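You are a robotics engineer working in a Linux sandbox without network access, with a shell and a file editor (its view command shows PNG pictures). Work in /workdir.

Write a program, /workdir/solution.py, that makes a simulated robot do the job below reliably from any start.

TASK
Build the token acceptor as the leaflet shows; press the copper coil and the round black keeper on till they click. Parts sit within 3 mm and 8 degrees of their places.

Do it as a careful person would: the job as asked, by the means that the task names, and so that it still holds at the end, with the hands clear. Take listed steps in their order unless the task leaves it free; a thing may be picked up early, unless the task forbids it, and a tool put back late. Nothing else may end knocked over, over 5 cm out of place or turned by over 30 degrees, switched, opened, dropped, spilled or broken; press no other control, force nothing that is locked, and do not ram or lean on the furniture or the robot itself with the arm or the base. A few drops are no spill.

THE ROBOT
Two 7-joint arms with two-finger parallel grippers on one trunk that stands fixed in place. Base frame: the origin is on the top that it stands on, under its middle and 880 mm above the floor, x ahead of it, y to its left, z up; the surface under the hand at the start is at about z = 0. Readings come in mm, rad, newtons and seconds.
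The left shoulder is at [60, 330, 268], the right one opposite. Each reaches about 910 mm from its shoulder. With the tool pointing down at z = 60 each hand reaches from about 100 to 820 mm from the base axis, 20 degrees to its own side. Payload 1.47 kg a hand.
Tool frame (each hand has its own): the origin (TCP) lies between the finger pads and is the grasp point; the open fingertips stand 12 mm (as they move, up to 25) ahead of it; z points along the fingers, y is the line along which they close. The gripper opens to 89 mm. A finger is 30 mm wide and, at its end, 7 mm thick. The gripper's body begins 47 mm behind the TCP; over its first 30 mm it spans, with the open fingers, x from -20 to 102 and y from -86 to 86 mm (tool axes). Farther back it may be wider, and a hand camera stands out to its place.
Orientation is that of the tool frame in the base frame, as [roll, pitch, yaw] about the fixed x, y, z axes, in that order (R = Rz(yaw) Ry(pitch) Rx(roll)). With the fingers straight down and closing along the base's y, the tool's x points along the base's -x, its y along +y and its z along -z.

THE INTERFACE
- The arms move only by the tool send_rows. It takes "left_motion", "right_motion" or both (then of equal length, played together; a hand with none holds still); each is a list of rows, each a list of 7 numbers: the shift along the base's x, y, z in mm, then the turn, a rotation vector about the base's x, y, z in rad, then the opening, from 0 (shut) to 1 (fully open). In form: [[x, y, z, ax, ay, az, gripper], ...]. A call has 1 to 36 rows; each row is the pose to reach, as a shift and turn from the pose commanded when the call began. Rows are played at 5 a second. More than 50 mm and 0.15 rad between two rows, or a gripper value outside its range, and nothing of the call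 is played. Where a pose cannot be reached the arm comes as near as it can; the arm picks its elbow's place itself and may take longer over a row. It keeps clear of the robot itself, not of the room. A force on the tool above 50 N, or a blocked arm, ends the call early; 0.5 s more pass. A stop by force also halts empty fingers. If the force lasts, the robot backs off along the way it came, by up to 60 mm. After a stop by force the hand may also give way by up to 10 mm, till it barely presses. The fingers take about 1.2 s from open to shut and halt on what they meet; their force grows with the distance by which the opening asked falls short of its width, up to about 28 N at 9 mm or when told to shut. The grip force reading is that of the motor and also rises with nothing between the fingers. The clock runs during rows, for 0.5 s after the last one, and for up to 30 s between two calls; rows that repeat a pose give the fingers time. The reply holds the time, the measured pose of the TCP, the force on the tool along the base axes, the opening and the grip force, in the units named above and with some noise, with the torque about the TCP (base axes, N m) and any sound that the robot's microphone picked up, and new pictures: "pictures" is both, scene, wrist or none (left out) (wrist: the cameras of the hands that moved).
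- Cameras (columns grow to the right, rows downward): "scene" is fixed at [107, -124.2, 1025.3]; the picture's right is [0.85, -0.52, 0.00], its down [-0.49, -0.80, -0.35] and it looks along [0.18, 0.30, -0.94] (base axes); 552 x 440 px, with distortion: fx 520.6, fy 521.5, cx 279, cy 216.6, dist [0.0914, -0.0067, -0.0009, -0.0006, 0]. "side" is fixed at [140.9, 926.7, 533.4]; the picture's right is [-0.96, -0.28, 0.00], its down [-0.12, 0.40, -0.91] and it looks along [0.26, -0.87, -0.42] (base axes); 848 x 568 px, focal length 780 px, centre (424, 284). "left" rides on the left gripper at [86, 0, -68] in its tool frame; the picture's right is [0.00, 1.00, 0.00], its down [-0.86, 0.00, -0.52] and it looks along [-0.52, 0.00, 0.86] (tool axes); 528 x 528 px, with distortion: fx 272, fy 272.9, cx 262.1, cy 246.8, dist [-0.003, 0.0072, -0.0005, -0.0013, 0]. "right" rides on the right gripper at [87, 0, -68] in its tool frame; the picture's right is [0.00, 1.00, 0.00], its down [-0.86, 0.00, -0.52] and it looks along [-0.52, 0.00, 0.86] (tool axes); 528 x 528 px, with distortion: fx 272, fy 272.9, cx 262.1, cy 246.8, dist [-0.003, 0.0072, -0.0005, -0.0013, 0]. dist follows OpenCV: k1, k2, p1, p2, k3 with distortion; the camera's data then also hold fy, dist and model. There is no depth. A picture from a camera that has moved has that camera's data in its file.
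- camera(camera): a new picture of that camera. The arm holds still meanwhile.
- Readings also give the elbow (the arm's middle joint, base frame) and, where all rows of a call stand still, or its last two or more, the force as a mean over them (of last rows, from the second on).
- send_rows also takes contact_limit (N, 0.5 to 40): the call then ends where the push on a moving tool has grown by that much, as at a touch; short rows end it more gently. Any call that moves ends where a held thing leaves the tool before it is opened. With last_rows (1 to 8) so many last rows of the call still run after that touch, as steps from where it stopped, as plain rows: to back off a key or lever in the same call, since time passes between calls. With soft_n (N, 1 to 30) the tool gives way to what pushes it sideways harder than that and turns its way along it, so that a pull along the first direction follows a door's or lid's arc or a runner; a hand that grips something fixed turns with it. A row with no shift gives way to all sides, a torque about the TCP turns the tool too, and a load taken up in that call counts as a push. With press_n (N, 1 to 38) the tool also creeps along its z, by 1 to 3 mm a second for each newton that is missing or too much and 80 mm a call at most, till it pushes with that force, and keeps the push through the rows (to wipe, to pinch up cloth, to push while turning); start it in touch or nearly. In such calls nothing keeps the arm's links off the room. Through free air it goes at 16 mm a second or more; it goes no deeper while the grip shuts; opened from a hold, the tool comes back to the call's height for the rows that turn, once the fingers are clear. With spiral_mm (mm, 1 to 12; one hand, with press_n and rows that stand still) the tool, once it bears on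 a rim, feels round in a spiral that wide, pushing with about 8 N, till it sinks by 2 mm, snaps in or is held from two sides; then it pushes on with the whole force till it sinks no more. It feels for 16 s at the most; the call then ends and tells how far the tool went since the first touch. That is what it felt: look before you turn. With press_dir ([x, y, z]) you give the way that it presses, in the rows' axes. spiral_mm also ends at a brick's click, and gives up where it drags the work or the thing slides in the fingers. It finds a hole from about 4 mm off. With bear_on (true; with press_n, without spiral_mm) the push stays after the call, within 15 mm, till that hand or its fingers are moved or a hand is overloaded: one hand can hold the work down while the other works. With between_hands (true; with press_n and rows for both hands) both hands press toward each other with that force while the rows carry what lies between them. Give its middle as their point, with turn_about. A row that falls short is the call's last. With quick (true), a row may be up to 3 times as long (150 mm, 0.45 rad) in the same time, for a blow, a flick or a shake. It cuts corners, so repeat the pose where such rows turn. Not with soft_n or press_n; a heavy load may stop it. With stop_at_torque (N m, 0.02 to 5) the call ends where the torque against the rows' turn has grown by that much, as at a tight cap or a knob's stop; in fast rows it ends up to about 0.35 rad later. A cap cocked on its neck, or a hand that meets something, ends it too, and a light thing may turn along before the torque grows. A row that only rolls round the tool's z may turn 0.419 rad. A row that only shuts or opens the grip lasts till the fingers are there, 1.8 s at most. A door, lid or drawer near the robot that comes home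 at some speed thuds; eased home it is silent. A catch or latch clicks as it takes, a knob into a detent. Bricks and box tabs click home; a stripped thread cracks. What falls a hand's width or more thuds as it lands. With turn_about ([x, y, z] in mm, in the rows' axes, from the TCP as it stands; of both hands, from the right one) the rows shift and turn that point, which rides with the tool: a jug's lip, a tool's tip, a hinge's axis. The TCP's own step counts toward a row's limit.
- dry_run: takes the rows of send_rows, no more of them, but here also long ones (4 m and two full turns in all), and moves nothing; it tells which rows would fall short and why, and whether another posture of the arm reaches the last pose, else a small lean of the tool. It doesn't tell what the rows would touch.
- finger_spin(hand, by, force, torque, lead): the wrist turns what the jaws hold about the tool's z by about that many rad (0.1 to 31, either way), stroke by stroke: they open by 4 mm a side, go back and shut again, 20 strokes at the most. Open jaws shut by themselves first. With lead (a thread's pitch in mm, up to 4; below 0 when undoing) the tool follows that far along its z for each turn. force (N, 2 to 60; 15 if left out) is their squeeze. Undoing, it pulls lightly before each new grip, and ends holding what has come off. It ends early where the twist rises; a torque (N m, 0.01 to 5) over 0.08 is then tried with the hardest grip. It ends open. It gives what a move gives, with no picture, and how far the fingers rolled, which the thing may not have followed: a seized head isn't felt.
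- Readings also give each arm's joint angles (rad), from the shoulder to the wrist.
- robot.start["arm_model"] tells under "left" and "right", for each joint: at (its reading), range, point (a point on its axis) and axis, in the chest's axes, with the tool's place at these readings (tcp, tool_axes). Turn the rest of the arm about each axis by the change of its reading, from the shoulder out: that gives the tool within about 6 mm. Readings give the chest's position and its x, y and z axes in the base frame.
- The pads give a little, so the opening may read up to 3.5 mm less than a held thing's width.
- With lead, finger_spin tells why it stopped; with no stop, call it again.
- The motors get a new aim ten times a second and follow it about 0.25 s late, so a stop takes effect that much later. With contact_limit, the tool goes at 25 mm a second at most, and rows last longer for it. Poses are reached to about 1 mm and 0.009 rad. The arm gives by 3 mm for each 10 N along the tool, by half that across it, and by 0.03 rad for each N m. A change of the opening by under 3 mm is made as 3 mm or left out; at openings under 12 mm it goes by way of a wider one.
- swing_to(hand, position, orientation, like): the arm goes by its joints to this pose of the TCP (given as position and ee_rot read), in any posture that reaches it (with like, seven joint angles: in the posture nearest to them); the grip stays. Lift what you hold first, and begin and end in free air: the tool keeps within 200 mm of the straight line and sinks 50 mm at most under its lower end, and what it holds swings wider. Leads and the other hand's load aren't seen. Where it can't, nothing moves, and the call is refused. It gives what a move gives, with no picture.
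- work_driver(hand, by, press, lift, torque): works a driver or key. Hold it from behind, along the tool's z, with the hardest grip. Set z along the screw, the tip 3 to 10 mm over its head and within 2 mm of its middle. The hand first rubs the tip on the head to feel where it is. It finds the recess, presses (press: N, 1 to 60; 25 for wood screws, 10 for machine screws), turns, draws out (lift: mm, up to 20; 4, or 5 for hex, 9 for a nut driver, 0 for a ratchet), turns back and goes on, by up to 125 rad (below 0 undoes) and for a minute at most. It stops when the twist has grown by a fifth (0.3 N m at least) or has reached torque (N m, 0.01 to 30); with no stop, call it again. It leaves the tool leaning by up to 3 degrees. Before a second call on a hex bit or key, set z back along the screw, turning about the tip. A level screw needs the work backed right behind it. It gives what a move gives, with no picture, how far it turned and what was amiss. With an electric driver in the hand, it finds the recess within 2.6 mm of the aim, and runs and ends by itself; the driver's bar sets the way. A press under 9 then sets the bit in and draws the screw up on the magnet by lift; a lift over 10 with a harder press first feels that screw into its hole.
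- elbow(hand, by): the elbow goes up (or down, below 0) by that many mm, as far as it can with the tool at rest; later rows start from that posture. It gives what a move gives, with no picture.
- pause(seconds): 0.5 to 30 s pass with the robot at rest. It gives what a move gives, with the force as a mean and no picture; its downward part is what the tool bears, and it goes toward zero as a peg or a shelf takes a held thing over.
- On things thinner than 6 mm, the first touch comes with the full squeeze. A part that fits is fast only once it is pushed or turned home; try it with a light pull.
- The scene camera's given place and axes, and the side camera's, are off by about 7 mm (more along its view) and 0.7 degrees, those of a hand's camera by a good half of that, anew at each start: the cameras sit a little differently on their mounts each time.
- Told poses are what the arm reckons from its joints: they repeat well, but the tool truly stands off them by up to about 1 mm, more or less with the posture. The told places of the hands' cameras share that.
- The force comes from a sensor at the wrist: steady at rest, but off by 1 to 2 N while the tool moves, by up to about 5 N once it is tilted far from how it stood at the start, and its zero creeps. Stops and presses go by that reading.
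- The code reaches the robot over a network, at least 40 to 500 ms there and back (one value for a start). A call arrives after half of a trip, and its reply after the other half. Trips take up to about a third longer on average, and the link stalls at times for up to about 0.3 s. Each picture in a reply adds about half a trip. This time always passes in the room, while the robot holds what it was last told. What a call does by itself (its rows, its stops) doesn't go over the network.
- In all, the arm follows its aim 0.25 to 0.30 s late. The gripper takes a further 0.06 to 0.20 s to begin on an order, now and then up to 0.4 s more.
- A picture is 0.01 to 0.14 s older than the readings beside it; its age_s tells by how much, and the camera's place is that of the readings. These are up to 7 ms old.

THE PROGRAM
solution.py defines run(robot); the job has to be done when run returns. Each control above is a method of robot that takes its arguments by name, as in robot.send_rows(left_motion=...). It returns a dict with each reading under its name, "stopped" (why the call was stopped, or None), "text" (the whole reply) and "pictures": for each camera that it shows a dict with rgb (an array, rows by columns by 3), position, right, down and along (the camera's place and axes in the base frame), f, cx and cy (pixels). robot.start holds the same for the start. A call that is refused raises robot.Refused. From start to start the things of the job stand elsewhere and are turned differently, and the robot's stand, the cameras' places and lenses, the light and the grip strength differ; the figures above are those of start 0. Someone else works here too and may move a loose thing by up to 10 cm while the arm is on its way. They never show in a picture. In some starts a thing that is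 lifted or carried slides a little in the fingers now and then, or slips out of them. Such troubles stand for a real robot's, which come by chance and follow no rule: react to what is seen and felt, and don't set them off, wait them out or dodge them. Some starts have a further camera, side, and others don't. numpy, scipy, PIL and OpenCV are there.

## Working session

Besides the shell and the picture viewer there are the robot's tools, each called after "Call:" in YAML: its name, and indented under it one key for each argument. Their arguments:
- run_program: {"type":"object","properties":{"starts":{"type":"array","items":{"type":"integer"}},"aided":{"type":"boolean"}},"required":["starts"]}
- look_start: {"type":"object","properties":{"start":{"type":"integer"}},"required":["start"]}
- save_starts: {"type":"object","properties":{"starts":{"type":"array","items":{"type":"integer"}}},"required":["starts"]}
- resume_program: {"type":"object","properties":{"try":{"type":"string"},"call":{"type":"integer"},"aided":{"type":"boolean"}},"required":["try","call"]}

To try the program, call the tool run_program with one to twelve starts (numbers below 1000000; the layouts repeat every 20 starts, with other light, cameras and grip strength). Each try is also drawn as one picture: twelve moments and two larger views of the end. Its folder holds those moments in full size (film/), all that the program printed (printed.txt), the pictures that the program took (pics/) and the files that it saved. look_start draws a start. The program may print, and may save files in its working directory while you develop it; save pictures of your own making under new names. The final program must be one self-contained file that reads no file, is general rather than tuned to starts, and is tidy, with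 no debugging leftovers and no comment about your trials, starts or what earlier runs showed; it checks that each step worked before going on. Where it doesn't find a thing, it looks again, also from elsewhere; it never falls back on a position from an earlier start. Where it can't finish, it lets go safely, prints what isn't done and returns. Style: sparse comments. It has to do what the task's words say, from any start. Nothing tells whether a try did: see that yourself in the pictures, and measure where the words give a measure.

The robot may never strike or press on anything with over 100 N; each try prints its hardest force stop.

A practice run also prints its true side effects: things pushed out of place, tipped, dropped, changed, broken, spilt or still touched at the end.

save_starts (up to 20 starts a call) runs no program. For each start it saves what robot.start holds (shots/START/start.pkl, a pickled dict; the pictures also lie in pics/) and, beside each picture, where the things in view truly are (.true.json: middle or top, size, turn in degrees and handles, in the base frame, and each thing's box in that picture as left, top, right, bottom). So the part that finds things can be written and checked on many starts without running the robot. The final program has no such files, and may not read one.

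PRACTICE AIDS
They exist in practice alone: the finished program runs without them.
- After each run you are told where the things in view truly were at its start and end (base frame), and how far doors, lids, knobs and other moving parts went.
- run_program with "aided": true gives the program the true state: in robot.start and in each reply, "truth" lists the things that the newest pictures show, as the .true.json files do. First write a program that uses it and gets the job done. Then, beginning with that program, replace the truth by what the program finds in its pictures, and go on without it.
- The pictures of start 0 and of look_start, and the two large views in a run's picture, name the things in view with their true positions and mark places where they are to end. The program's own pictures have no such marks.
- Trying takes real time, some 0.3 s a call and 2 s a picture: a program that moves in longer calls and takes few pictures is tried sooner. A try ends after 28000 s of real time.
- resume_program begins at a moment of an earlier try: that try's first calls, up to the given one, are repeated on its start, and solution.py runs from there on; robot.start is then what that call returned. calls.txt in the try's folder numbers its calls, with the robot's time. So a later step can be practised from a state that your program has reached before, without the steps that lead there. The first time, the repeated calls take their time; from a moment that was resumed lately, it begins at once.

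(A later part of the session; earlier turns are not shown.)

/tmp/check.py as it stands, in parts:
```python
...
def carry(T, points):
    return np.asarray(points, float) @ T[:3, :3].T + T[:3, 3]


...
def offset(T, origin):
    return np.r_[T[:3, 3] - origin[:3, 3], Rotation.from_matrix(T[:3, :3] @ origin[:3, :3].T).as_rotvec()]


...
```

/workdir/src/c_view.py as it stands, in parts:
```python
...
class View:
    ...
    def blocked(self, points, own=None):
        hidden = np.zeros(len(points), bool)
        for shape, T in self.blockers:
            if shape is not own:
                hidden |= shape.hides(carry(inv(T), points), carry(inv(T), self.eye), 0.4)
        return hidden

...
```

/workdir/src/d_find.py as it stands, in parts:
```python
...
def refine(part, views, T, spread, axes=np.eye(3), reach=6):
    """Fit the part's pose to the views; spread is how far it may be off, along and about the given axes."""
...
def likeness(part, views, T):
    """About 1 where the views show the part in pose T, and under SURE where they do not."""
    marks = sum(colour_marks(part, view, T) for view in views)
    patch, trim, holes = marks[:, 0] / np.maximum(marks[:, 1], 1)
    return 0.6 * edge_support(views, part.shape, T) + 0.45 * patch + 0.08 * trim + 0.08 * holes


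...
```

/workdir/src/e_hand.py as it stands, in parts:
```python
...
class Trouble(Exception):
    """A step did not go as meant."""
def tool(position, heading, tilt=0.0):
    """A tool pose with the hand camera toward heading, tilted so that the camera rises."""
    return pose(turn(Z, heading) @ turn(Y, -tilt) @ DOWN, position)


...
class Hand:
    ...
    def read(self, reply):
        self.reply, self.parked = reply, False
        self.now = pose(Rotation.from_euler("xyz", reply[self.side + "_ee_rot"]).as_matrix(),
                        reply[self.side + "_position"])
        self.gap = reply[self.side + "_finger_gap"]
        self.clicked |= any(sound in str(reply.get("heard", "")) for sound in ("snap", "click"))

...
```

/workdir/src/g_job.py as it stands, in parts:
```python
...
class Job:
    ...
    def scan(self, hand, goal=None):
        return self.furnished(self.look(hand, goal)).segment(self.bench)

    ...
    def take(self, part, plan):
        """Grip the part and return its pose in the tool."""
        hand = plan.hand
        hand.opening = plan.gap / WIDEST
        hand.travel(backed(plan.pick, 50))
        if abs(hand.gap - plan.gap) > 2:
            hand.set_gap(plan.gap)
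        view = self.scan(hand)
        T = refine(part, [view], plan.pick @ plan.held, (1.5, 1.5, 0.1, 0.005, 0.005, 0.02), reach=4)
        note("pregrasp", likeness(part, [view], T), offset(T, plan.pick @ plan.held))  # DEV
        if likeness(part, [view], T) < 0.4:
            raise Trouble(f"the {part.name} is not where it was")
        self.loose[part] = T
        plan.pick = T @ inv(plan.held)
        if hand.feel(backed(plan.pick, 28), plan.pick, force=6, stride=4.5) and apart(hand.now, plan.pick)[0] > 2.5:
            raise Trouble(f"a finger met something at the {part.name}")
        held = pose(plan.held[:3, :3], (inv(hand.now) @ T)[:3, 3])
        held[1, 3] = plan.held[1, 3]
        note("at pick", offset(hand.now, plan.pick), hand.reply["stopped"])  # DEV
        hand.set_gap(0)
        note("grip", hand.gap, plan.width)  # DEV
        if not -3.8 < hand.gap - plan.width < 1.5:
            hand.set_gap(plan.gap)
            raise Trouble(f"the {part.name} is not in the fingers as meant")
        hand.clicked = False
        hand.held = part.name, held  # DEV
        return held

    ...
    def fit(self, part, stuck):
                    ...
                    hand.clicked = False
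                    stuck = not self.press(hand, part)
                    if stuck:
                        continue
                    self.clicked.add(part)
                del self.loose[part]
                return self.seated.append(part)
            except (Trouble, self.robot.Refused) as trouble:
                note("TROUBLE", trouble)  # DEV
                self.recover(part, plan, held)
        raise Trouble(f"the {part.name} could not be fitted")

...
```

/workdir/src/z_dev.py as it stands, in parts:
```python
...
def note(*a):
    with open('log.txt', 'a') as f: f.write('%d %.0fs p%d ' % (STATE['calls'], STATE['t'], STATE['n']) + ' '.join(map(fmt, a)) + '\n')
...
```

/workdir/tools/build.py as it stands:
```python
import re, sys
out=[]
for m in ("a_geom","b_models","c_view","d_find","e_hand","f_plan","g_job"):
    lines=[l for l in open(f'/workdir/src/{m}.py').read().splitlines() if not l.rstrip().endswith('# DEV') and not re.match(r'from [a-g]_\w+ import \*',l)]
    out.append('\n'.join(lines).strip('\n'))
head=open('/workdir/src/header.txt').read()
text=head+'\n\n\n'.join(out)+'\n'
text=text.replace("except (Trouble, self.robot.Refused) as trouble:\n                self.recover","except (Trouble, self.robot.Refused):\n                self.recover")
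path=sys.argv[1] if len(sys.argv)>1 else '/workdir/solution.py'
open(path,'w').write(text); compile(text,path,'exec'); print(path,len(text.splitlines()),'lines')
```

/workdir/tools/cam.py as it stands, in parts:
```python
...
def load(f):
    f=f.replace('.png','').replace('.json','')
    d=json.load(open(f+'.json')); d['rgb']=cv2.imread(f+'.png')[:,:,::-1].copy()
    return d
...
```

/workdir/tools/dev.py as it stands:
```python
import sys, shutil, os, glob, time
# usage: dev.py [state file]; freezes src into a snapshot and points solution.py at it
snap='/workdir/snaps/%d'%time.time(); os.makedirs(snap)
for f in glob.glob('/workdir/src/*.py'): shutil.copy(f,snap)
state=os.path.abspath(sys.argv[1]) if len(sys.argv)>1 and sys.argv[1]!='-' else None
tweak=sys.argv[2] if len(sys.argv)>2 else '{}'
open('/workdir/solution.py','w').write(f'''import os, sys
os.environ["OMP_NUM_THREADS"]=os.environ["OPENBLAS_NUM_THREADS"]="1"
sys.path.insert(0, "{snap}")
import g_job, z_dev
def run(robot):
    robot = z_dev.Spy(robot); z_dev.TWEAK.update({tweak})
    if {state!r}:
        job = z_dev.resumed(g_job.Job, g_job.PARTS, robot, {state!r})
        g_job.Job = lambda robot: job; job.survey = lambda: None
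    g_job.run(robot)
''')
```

View /tmp/m866.png

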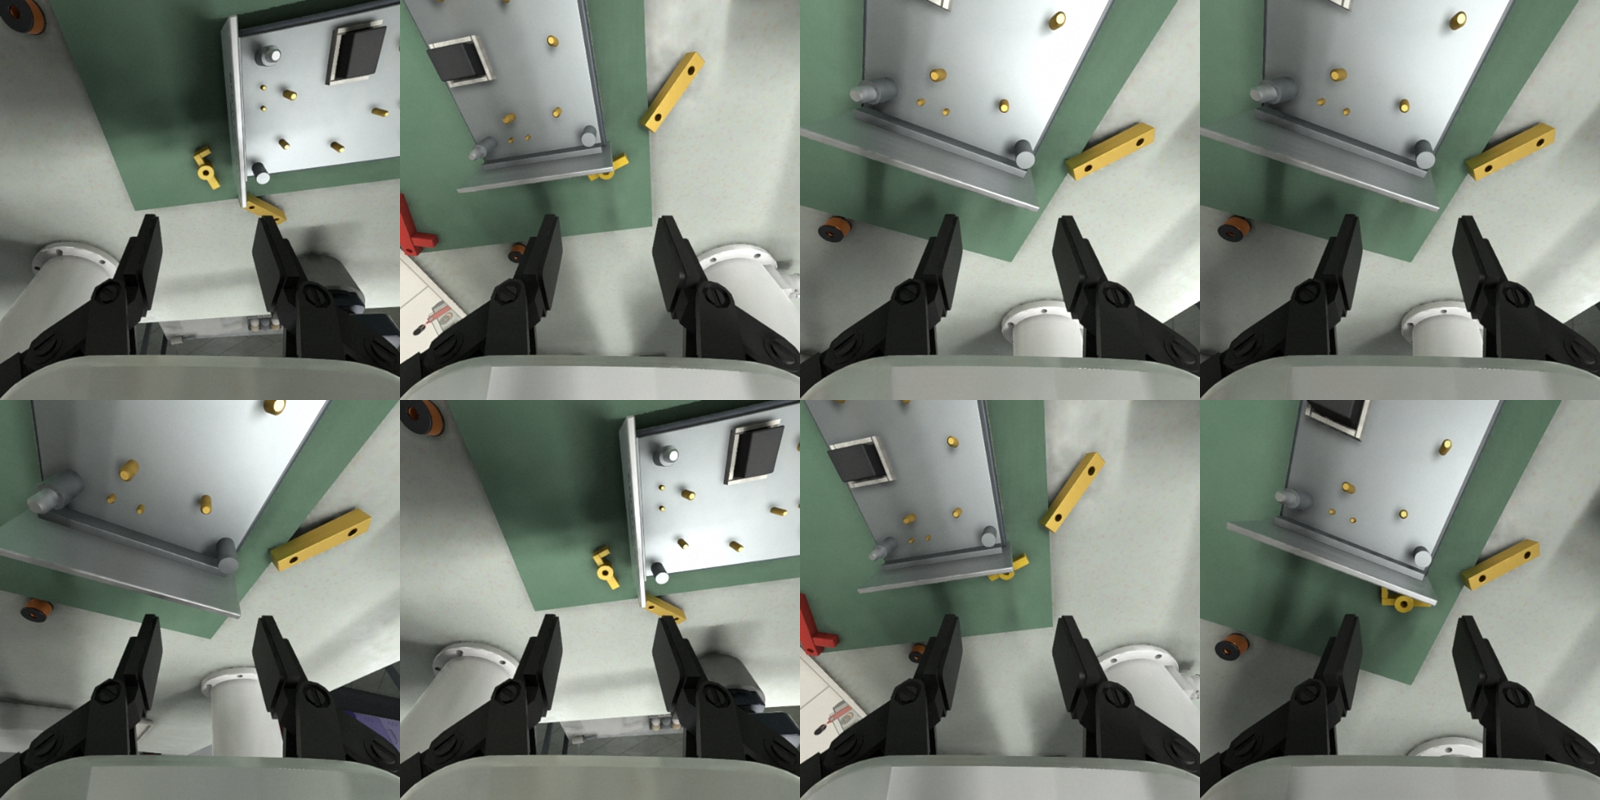

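```bash
cd /workdir && python - <<'E'
p='src/g_job.py'; s=open(p).read()
old='''        """Grip the part and return its pose in the tool."""
'''
new='''        """Grip the part and return its pose in the tool; where the chassis hides it, the close look before has to do."""
'''
assert old in s; s=s.replace(old,new)
old='''        view = self.scan(hand)
        T = refine(part, [view], plan.pick @ plan.held, (1.5, 1.5, 0.1, 0.005, 0.005, 0.02), reach=4)
        note("pregrasp", likeness(part, [view], T), offset(T, plan.pick @ plan.held))  # DEV
        if likeness(part, [view], T) < 0.4:
            raise Trouble(f"the {part.name} is not where it was")
'''
new='''        view, T = self.scan(hand), plan.pick @ plan.held
        note("hidden", view.blocked(carry(T, part.shape.edges[0])).mean())  # DEV
        if view.blocked(carry(T, part.shape.edges[0])).mean() < 0.65:
            T = refine(part, [view], T, (1.5, 1.5, 0.1, 0.005, 0.005, 0.02), reach=4)
            note("pregrasp", likeness(part, [view], T), offset(T, plan.pick @ plan.held))  # DEV
            if likeness(part, [view], T) < 0.4:
                raise Trouble(f"the {part.name} is not where it was")
'''
assert old in s; s=s.replace(old,new)
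old='''                note("TROUBLE", trouble)  # DEV
'''
new='''                note("TROUBLE", trouble)  # DEV
                print(f"Trying again: {trouble}.")
'''
assert old in s; s=s.replace(old,new)
open(p,'w').write(s)
E
cat tools/off.py | head -40; ls runs/025_start20 runs/025_start20/views | head -20; grep -h pregrasp runs/0{18,19,2}*/log.txt | awk '{print $5}' | sort -n | head -30 | tr '\n' ' '
```

```text
import sys,pickle,time,os; sys.path.insert(0,'/workdir/src'); sys.path.insert(0,'/workdir/tools')
from d_find import *
from cam import save
np.set_printoptions(precision=2,suppress=True,linewidth=170)
def data(s): return pickle.load(open(f'/workdir/data/{s}.pkl','rb'))
def mk(e,mount=np.eye(4),frame=None):
    v=View(e['pic'],mount,[(gripper(e['gap']),e['tool'])]+([(CHASSIS,frame)] if frame is not None else []))
    v.e=e
    return v.segment(Bench(frame)) if frame is not None else v
def draw(v,items,box_=None,scale=3,base=None):
    x0,y0,x1,y1=box_ or (0,0,528,330)
    M=np.array([[scale,0,-x0*scale],[0,scale,-y0*scale]],float)
    im=cv2.warpAffine((v.rgb if base is None else base).astype(np.uint8),M,(int((x1-x0)*scale),int((y1-y0)*scale)),flags=cv2.INTER_CUBIC)
    for shape,T in items:
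        C=inv(v.T)@T; eye=inv(C)[:3,3]; P=shape.outline(eye)[0]; P=P[~shape.hides(P,eye)]
        for u in (v.pixels(carry(C,P))-[x0,y0])*scale:
            if abs(u).max()<5000: cv2.circle(im,(int(round(u[0])),int(round(u[1]))),1 if scale>2.5 else 0,(255,0,255),-1)
    return im
def sheet(ims,n,f='/workdir/out/a.png'):
    ims=list(ims)
    while len(ims)%n: ims.append(ims[0]*0)
    save(f,np.vstack([np.hstack(ims[i:i+n]) for i in range(0,len(ims),n)]))
def cal(s): return pickle.load(open(f'/workdir/data/cal{s}.pkl','rb'))
def views(s,pick):
    D=data(s); c=cal(s)
    return [mk(e,*c[e['side']]) for e in D['log'] if pick(e)]
def paint(v):
    m=v.maps; im=np.full(v.rgb.shape,128.0)
    k=m['black'][...,None]; im=128-110*k*np.ones(3)
    for c,col in (('copper',(200,110,20)),('yellow',(255,240,0)),('red',(255,0,0)),('blue',(0,60,255)),('teal',(0,230,230))):
        w=np.clip(m[c],0,1)[...,None]; im=im*(1-w)+w*np.array(col)
    im[~v.clear]*=[0.85,1,0.85]
    return im.astype(np.uint8)
runs/025_start20:
calls.txt
film
film.png
log.txt
pics
printed.txt
solution.py
state25.pkl
state282.pkl
state339.pkl
state395.pkl
state442.pkl
state476.pkl
state512.pkl
state71.pkl
texts.txt
views

runs/025_start20/views:
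-0.12 -0.10 -0.05 0.21 0.54 0.67 0.68 0.68 0.71 0.73 0.75 0.77 0.78 0.79 0.79 0.80 0.80 0.80 0.81 0.81 0.81 0.81 0.82 0.82 0.82 0.82 0.82 0.82 0.82 0.83 
```

```bash
cd /workdir && python tools/dev.py - && cat solution.py
```

```text
import os, sys
os.environ["OMP_NUM_THREADS"]=os.environ["OPENBLAS_NUM_THREADS"]="1"
sys.path.insert(0, "/workdir/snaps/1798945597")
import g_job, z_dev
def run(robot):
    robot = z_dev.Spy(robot); z_dev.TWEAK.update({})
    if None:
        job = z_dev.resumed(g_job.Job, g_job.PARTS, robot, None)
        g_job.Job = lambda robot: job; job.survey = lambda: None
    g_job.run(robot)
```

Call:
run_program:
  starts: [866]

```text
start 866: the program ran to its end; ended at 615 s after 279 calls; force stops 0; side effects: none; picture: runs/028_start866/film.png
truly, at the start (base frame, mm): token rail middle [147.0, 69.0, 13.0], turned -133.0 degrees; slug magnet middle [146.0, -154.0, 11.0], turned 80.0 degrees; weighing rocker middle [260.0, 189.0, 19.0], turned 11.0 degrees; credit switch middle [344.0, -182.0, 12.0], turned -89.0 degrees; gate plate middle [412.0, -70.0, 22.0], turned -94.0 degrees; return lever middle [436.0, 165.0, 18.0], turned 159.0 degrees; lockout coil middle [342.0, 234.0, 8.0], turned -157.0 degrees; lever keeper middle [266.0, -192.0, 8.0], turned -113.0 degrees; token acceptor chassis middle [255.0, 22.0, 49.0], turned -90.0 degrees; token acceptor work board middle [320.0, 20.0, 6.0], turned -90.0 degrees; token counter weighing pan middle [570.0, -170.0, 85.0], slid to 0.0 (shut -2.0, open 24.0); counter zero key middle [492.0, -188.0, 33.0], slid to -0.0 (shut 0.0, open 3.0); token acceptor leaflet middle [591.0, 178.0, 133.0], turned -89.0 degrees; token counter switch middle [485.0, -223.0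, 29.0], turned to -0.0 degrees (shut 0.0, open 40.0); sealer time dial middle [526.0, 530.0, 27.0], turned to 0.0 degrees (shut 0.0, open 180.0)
truly, at the end (base frame, mm): token rail middle [229.0, 42.0, 47.0], turned -102.0 degrees; slug magnet middle [283.0, 24.0, 49.0], turned 90.0 degrees; weighing rocker middle [265.0, 62.0, 48.0], turned -89.0 degrees; credit switch middle [245.0, -14.0, 47.0], turned -90.0 degrees; gate plate middle [255.0, 20.0, 69.0], turned -90.0 degrees; return lever middle [255.0, -47.0, 69.0], turned -90.0 degrees; lockout coil middle [282.0, -8.0, 49.0], turned 52.0 degrees; lever keeper middle [291.0, -36.0, 82.0], turned -144.0 degrees; wash card middle [230.0, -530.0, 1.0], turned -175.0 degrees; wash card middle [360.0, -520.0, 1.0], turned -98.0 degrees; ticket printer switch middle [460.0, -512.0, 78.0], turned to 40.0 degrees (shut 0.0, open 40.0); print key middle [502.0, -470.0, 98.0], slid to -0.0 (shut 0.0, open 3.0); sealer time dial middle [526.0, 530.0, 27.0], turned to 0.0 degrees (shut 0.0, open 180.0); ticket printer lid middle [577.0, -470.0, 101.0], turned to -0.0 degrees (shut 0.0, open 100.0); token counter switch middle [485.0, -223.0, 29.0], turned to -0.0 degrees (shut 0.0, open 40.0); laundry scale middle [440.0, -780.0, 47.0], turned -90.0 degrees
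truly, parts that move: token counter weighing pan slides from -2 (shut) to 24 (open) mm: 0 at the start, 0 to 0 on the way, 0 at the end; counter zero key slides from 0 (shut) to 3 (open) mm: -0 at the start, -0 to -0 on the way, -0 at the end; token counter switch turns from 0 (shut) to 40 (open) degrees: -0 at the start, -0 to -0 on the way, -0 at the end; sealer time dial turns from 0 (shut) to 180 (open) degrees: 0 at the start, 0 to 0 on the way, 0 at the end; sealer arm turns from 0 (shut) to 20 (open) degrees: -0 at the start, -0 to -0 on the way, -0 at the end; ticket printer switch turns from 0 (shut) to 40 (open) degrees: 40 at the start, 40 to 40 on the way, 40 at the end; print key slides from 0 (shut) to 3 (open) mm: -0 at the start, -0 to -0 on the way, -0 at the end; ticket printer lid turns from 0 (shut) to 100 (open) degrees: -0 at the start, -0 to -0 on the way, -0 at the end
Trying again: the left arm did not get there (stopped in row 8 (left hand): the held thing left the tool; the commanded pose is now the measured one).
The token acceptor is built.
```

```bash
cd /workdir && grep -v " down \| frame " runs/028_start866/log.txt | cut -c1-170 | head -120
```

```text
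14 24s p5 calib left [255.15  19.52   0.  ] 0.73
25 44s p10 calib right [255.25  21.03   0.  ] 0.70
25 44s p10 survey ()
25 44s p10 checkpoint
30 70s p12 inspect slug magnet 0.89 ([ 146.23 -153.43   10.64] [ 1. -0. -0.])
31 70s p12 plan slug magnet False 7.82 right 16 31.00 103.31 24.00 67.80 52.00 [-4.    0.   24.99]
34 80s p13 hidden 0.00
34 80s p13 pregrasp 0.60 [ 0.6 -0.2  0. ][ 0.1 -0.  -0.4]
35 84s p13 at pick [ 0.1 -0.1  0. ][-0.1 -0.1  0. ] None
36 86s p13 grip 15.90 16
45 109s p15 inspect slug magnet 0.90 ([ 305.43 -113.66   19.91] [-0. -0.  1.])
46 109s p15 plan slug magnet True 1.83 right 22 37.00 -24.98 0.07 32.16 0.00 [-0.    0.   24.96]
48 114s p16 hidden 0.00
48 114s p16 pregrasp 0.87 [-0.1 -0.   0. ][ 0. -0.  0.]
49 118s p16 at pick [0.  0.4 0.1][ 0.1 -0.1 -0.1] None
50 120s p16 grip 21.80 22
53 126s p17 in hand 0.74 [ 0.  -0.   1.6][ 0.  -0.1 -0.1]
58 134s p18 seated slug magnet 0.63 [-0.2  0.5  0. ][ 0.4 -1.5  1.5]
58 134s p18 checkpoint
65 148s p20 inspect weighing rocker 1.01 ([262.14 191.36  18.97] [0. 0. 1.])
66 148s p20 plan weighing rocker True 4.32 left 15 30.00 41.81 0.05 -41.99 0.00 [ 3.    0.73 24.48]
68 156s p21 hidden 0.00
68 156s p21 pregrasp 0.96 [ 0.2 -0.1 -0. ][ 0.  -0.  -0.2]
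69 161s p21 at pick [-0.1  0.2  0.1][ 0.1  0.  -0.2] None
70 162s p21 grip 14.80 15
73 169s p22 in hand 0.85 [-0.  -0.  -0.5][ 0.  -0.3 -0.2]
81 184s p23 seated weighing rocker 0.97 [ 0.3 -0.3  0. ][ 0.4 -0.6  1.4]
81 184s p23 checkpoint
87 196s p25 inspect token rail 0.98 ([147.4   68.34  12.72] [ 0.2  -0.19  0.96])
88 196s p25 plan token rail True 4.89 left 12 27.00 115.23 15.92 -41.21 0.00 [-10.     0.    22.42]
91 208s p26 hidden 0.00
91 208s p26 pregrasp 1.06 [-0.2 -0.5 -0. ][-0.   0.   0.2]
92 212s p26 at pick [ 0.1 -0.2  0.2][-0.1 -0.1 -0.1] None
93 214s p26 grip 11.80 12
94 216s p26 TROUBLE the left arm did not get there (stopped in row 8 (left hand): the held thing left the tool; the commanded pose is now the measured one)
102 231s p28 inspect token rail gone
111 242s p32 search token rail left [104.05 105.15   5.44]
117 257s p34 inspect token rail 1.06 ([103.87 105.44   5.58] [ 0.  1. -0.])
118 257s p34 plan token rail False 18.79 left 62 77.00 -134.06 0.04 -66.44 59.00 [-10.     0.    16.86]
121 266s p35 hidden 0.00
121 266s p35 pregrasp 1.03 [ 0.2 -0.  -0. ][-0.  -0.   0.2]
122 270s p35 at pick [ 0.3  0.2 -0.3][-0.1 -0.  -0.1] None
123 272s p35 grip 62.20 62
133 299s p37 inspect token rail 0.84 ([350.9  160.53  17.84] [0. 0. 1.])
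134 299s p37 plan token rail True 1.39 left 12 27.00 24.21 0.09 -42.34 0.00 [ 0.   -0.   21.42]
136 306s p38 hidden 0.00
136 306s p38 pregrasp 0.94 [-0.2  0.1 -0. ][ 0.  -0.1 -0. ]
137 310s p38 at pick [ 0.2 -0.3  0.4][-0.   0.   0.2] None
138 311s p38 grip 11.80 12
141 318s p39 in hand 0.95 [-0.1  0.1 -0.7][ 0.  -0.2  0.1]
146 327s p40 seated token rail 0.97 [ 0.1 -0.5 -0. ][-0.5 -0.7 -0.1]
146 327s p40 checkpoint
152 339s p42 inspect lockout coil 0.91 ([342.35 233.72   7.08] [-0.  0.  1.])
153 339s p42 plan lockout coil True 2.94 left 22 37.00 98.04 0.01 -13.16 0.00 [-4.    0.   19.96]
156 349s p43 hidden 0.00
156 349s p43 pregrasp 0.90 [-0.1  0.1  0. ][-0.  0. -0.]
157 353s p43 at pick [-0.2  0.   0.1][-0.  -0.2  0. ] None
158 355s p43 grip 21.10 22
161 363s p44 in hand 0.85 [-0.  -0.  -0.5][ 0.  -0.1  0. ]
166 372s p45 seated lockout coil 0.71 [ 0.2 -0.   0. ][-0.1  0.5 -0. ]
169 379s p45 touch [-0.  -0.4  1.5][-0.  -0.2 -0. ]
170 381s p45 press 16 [ 0.1 -0.5  1.2][-0.2 -0.3 -0. ] (-2.60 4.10 16.60) False
171 383s p45 press 27 [-0.2 -0.1  0. ][-0.2 -0.3 -0. ] (-5.60 7.90 29.30) True
172 384s p45 checkpoint
179 398s p47 inspect credit switch 0.95 ([ 345.65 -177.82   13.95] [-0.49  0.03  0.87])
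180 398s p47 plan credit switch True 4.57 right 16 31.00 64.57 24.05 30.92 5.03 [10.   -0.   23.49]
183 407s p48 hidden 0.00
183 407s p48 pregrasp 1.01 [ 0. -0. -0.][0.  0.  0.1]
184 411s p48 at pick [ 0.4 -0.3  0.5][ 0.2  0.1 -0.1] None
185 413s p48 grip 15.90 16
187 418s p49 in hand 0.81 [-0.1  0.2 -0.9][0.  0.1 0.1]
192 427s p50 seated credit switch 0.84 [ 0.2  0.7 -0. ][ 0.5 -0.8  0.3]
193 427s p51 seated slug magnet 0.87 [0.4 0.1 0. ][-1.1 -1.   0.2]
194 427s p52 seated weighing rocker 0.86 [ 0.3 -0.1  0. ][ 0.3 -0.7  1.4]
195 427s p53 seated token rail 0.75 [-0.2 -0.2 -0. ][ 1.5  2.2 -0.5]
196 427s p54 seated lockout coil 0.91 [-0.2  0.5 -0. ][0.2 0.6 0. ]
197 427s p55 seated credit switch 0.83 [ 0.2  0.8 -0. ][ 0.6 -0.6  0.2]
197 427s p55 checkpoint
202 438s p57 inspect gate plate 0.83 ([412.62 -68.92  12.29] [ 0. -0.  1.])
203 438s p57 plan gate plate True 0.68 right 12 27.00 48.42 0.02 28.30 0.00 [-0.   -0.   19.92]
205 446s p58 hidden 0.20
205 446s p58 pregrasp 0.85 [-0.1 -0.1 -0. ][-0.  -0.  -0.2]
206 450s p58 at pick [0.  0.4 0. ][-0.1 -0.1 -0.2] None
207 452s p58 grip 11.80 12
209 456s p59 in hand 0.82 [-0.3  0.1 -0.4][-0.1 -0.  -0. ]
219 487s p60 in hand 0.61 [-0.2 -0.  -0.1][ 0.  -1.   0.1]
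219 487s p60 slid? 0.75 [0.1 0.2 3.6][-0.1  2.5 -0. ]
221 492s p61 in hand 0.81 [-0. -0.  0.][-0.1  0.   0.1]
226 507s p62 seated gate plate 0.78 [0.2 0.3 0. ][-0.1 -0.4 -0.3]
226 507s p62 checkpoint
233 521s p64 inspect return lever 0.92 ([447.33 159.32  17.53] [-0.  0.  1.])
234 521s p64 plan return lever True 2.77 left 14 29.00 -86.40 0.05 61.23 0.00 [-10.     3.83  21.97]
236 528s p65 hidden 0.11
236 528s p65 pregrasp 0.85 [ 0.1 -0.1 -0. ][ 0.  -0.1  0.1]
237 532s p65 at pick [-0.5 -0.2  0.2][0.  0.  0.1] None
238 534s p65 grip 14.10 14
241 540s p66 in hand 0.77 [-0.1 -0.3 -1.1][0.  0.4 0.6]
241 540s p66 slid? 0.83 [-0.7 -0.   1.6][0.  2.5 0.3]
243 543s p67 in hand 0.93 [-0. -0.  0.][0. 0. 0.]
248 555s p68 seated return lever 0.87 [ 0.5 -0.2 -0.1][-1.8 -0.4  0.2]
248 555s p68 checkpoint
255 569s p70 inspect lever keeper 0.85 ([ 266.67 -191.36    7.49] [ 0. -0.  1.])
256 569s p70 plan lever keeper True 1.82 right 16 31.00 46.84 0.01 -1.98 0.00 [ 4.    0.   19.99]
259 577s p71 hidden 0.00
259 577s p71 pregrasp 0.86 [ 0.   0.1 -0. ][-0. -0.  0.]
260 582s p71 at pick [-0.2 -0.4 -0.2][ 0.2  0.1 -0.3] None
261 583s p71 grip 15.50 16
263 587s p72 in hand 0.80 [-0.1  0.1 -1.2][-0. -0.  0.]
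270 598s p73 seated lever keeper 0.82 [-0.3 -0.1  0. ][ 0.2 -0.  -0. ]
273 605s p73 touch [0.2 0.2 1.3][-0.  -0.   0.1]
274 607s p73 press 16 [0.3 0.3 0.8][ 0.1 -0.2 -0. ] (-2.40 -4.70 16.80) False
275 609s p73 press 27 [ 0.5  0.3 -0.1][ 0.2 -0.3 -0.1] (-5.20 -7.80 29.20) True
277 610s p74 seated lever keeper 0.62 [ 0.1  0.  -0. ][-0.4 -0.   0. ]
```

```bash
cd /workdir && python - <<'E'
import pickle
d=pickle.load(open('runs/028_start866/state58.pkl','rb')); d['reread']=True; d['calls']=73
pickle.dump(d,open('out/state866.pkl','wb')); print(d['seated'], list(d['loose']))
E
python tools/dev.py out/state866.pkl
```

```text
['slug magnet'] ['lockout coil', 'return lever', 'token rail', 'credit switch', 'lever keeper', 'gate plate', 'weighing rocker']
```

Call:
resume_program:
  try: "027_start866"
  call: 73

```text
start 866: the program ran to its end; ended at 563 s after 191 calls; force stops 0; side effects: none; picture: runs/029_start866/film.png
truly, at the start (base frame, mm): token rail middle [147.0, 69.0, 13.0], turned -133.0 degrees; slug magnet middle [146.0, -154.0, 11.0], turned 80.0 degrees; weighing rocker middle [260.0, 189.0, 19.0], turned 11.0 degrees; credit switch middle [344.0, -182.0, 12.0], turned -89.0 degrees; gate plate middle [412.0, -70.0, 22.0], turned -94.0 degrees; return lever middle [436.0, 165.0, 18.0], turned 159.0 degrees; lockout coil middle [342.0, 234.0, 8.0], turned -157.0 degrees; lever keeper middle [266.0, -192.0, 8.0], turned -113.0 degrees; token acceptor chassis middle [255.0, 22.0, 49.0], turned -90.0 degrees; token acceptor work board middle [320.0, 20.0, 6.0], turned -90.0 degrees; token counter weighing pan middle [570.0, -170.0, 85.0], slid to 0.0 (shut -2.0, open 24.0); counter zero key middle [492.0, -188.0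, 33.0], slid to -0.0 (shut 0.0, open 3.0); token acceptor leaflet middle [591.0, 178.0, 133.0], turned -89.0 degrees; token counter switch middle [485.0, -223.0, 29.0], turned to -0.0 degrees (shut 0.0, open 40.0); sealer time dial middle [526.0, 530.0, 27.0], turned to 0.0 degrees (shut 0.0, open 180.0)
truly, at the end (base frame, mm): token rail middle [229.0, 42.0, 47.0], turned 78.0 degrees; slug magnet middle [283.0, 24.0, 49.0], turned 90.0 degrees; weighing rocker middle [265.0, 62.0, 48.0], turned -90.0 degrees; credit switch middle [245.0, -14.0, 47.0], turned -90.0 degrees; gate plate middle [255.0, 20.0, 69.0], turned -90.0 degrees; return lever middle [254.0, -47.0, 69.0], turned -90.0 degrees; lockout coil middle [282.0, -8.0, 49.0], turned 52.0 degrees; lever keeper middle [291.0, -36.0, 82.0], turned -144.0 degrees; wash card middle [230.0, -530.0, 1.0], turned -175.0 degrees; wash card middle [360.0, -520.0, 1.0], turned -98.0 degrees; ticket printer switch middle [460.0, -512.0, 78.0], turned to 40.0 degrees (shut 0.0, open 40.0); print key middle [502.0, -470.0, 98.0], slid to -0.0 (shut 0.0, open 3.0); sealer time dial middle [526.0, 530.0, 27.0], turned to 0.0 degrees (shut 0.0, open 180.0); ticket printer lid middle [577.0, -470.0, 101.0], turned to -0.0 degrees (shut 0.0, open 100.0); token counter switch middle [485.0, -223.0, 29.0], turned to -0.0 degrees (shut 0.0, open 40.0); laundry scale middle [440.0, -780.0, 47.0], turned -90.0 degrees
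truly, parts that move: token counter weighing pan slides from -2 (shut) to 24 (open) mm: 0 at the start, 0 to 0 on the way, 0 at the end; counter zero key slides from 0 (shut) to 3 (open) mm: -0 at the start, -0 to -0 on the way, -0 at the end; token counter switch turns from 0 (shut) to 40 (open) degrees: -0 at the start, -0 to -0 on the way, -0 at the end; sealer time dial turns from 0 (shut) to 180 (open) degrees: 0 at the start, 0 to 0 on the way, 0 at the end; sealer arm turns from 0 (shut) to 20 (open) degrees: -0 at the start, -0 to -0 on the way, -0 at the end; ticket printer switch turns from 0 (shut) to 40 (open) degrees: 40 at the start, 40 to 40 on the way, 40 at the end; print key slides from 0 (shut) to 3 (open) mm: -0 at the start, -0 to -0 on the way, -0 at the end; ticket printer lid turns from 0 (shut) to 100 (open) degrees: -0 at the start, -0 to -0 on the way, -0 at the end
The token acceptor is built.
```

```bash
cd /workdir && grep -v " frame " runs/029_start866/log.txt | cut -c1-170 | head -24
```

```text
73 164s p0 checkpoint
78 172s p2 inspect weighing rocker gone
87 182s p6 search weighing rocker left [207.87 123.04  18.5 ]
92 198s p8 inspect weighing rocker 0.96 ([207.68 123.13  18.74] [0. 0. 1.])
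93 198s p8 plan weighing rocker False 8.75 left 40 55.00 -14.34 0.01 -60.15 0.00 [ 2.   -1.73 20.37]
95 205s p9 hidden 1.00
96 210s p9 at pick [ 0.   0.6 -0.1][ 0.  -0.1 -0. ] None
97 211s p9 grip 40.00 40
99 218s p9 put down [0.2 0.1 0.1][-0.  -0.1 -0. ] None
105 231s p11 inspect weighing rocker 1.01 ([350.63 156.76  18.88] [-0.  0.  1.])
106 231s p11 plan weighing rocker True 4.30 left 15 30.00 26.27 0.06 -41.99 0.00 [ 3.    0.73 24.48]
108 239s p12 hidden 0.00
108 239s p12 pregrasp 0.95 [ 0.1  0.1 -0. ][ 0.  -0.  -0.1]
109 243s p12 at pick [0.3 0.1 0.2][-0.1  0.1  0. ] None
110 245s p12 grip 14.80 15
113 251s p13 in hand 0.85 [-0.  -0.  -0.5][ 0.  -0.2 -0.2]
117 260s p13 down 0 [ 0.3  0.2 -0.3][-0.  -0.   0.2] 4 False
120 263s p14 seated weighing rocker 0.97 [ 0.3 -0.1  0. ][-0.1 -0.4  0.8]
120 263s p14 checkpoint
126 275s p16 inspect token rail 0.98 ([147.33  68.45  12.24] [ 0.2  -0.19  0.96])
127 275s p16 plan token rail True 4.93 left 12 27.00 115.78 15.85 -41.42 0.00 [-8.    0.   23.42]
130 287s p17 hidden 0.00
130 287s p17 pregrasp 1.04 [-0.  -0.5 -0. ][-0.   0.  -0.2]
131 291s p17 at pick [-0.3 -0.2  0.1][-0.1  0.1  0.1] None
```

```bash
cd /workdir && python tools/build.py && cp solution.py snaps/final_v3.py && diff snaps/final_v2.py solution.py; wc -l solution.py; python -m pyflakes solution.py 2>/dev/null; python -c "import ast;ast.parse(open('solution.py').read())"; grep -n "open(\|DEV\|note(\|truth" solution.py; ls runs | sed 's/.*start//' | sort -n | uniq | tr '\n' ' '
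```

```text
/workdir/solution.py 1655 lines
1436c1436
<         """Grip the part and return its pose in the tool."""
---
>         """Grip the part and return its pose in the tool; where the chassis hides it, the close look before has to do."""
1442,1445c1442,1446
<         view = self.scan(hand)
<         T = refine(part, [view], plan.pick @ plan.held, (1.5, 1.5, 0.1, 0.005, 0.005, 0.02), reach=4)
<         if likeness(part, [view], T) < 0.4:
<             raise Trouble(f"the {part.name} is not where it was")
---
>         view, T = self.scan(hand), plan.pick @ plan.held
>         if view.blocked(carry(T, part.shape.edges[0])).mean() < 0.65:
>             T = refine(part, [view], T, (1.5, 1.5, 0.1, 0.005, 0.005, 0.02), reach=4)
>             if likeness(part, [view], T) < 0.4:
>                 raise Trouble(f"the {part.name} is not where it was")
1596c1597,1598
<             except (Trouble, self.robot.Refused):
---
>             except (Trouble, self.robot.Refused) as trouble:
>                 print(f"Trying again: {trouble}.")
1655 solution.py
0 1 2 3 4 5 6 7 8 9 10 11 12 13 14 15 16 17 18 19 20 22 24 27 35 36 37 38 39 140 261 382 503 624 745 866 987 1108 1229 1350 1471 
```

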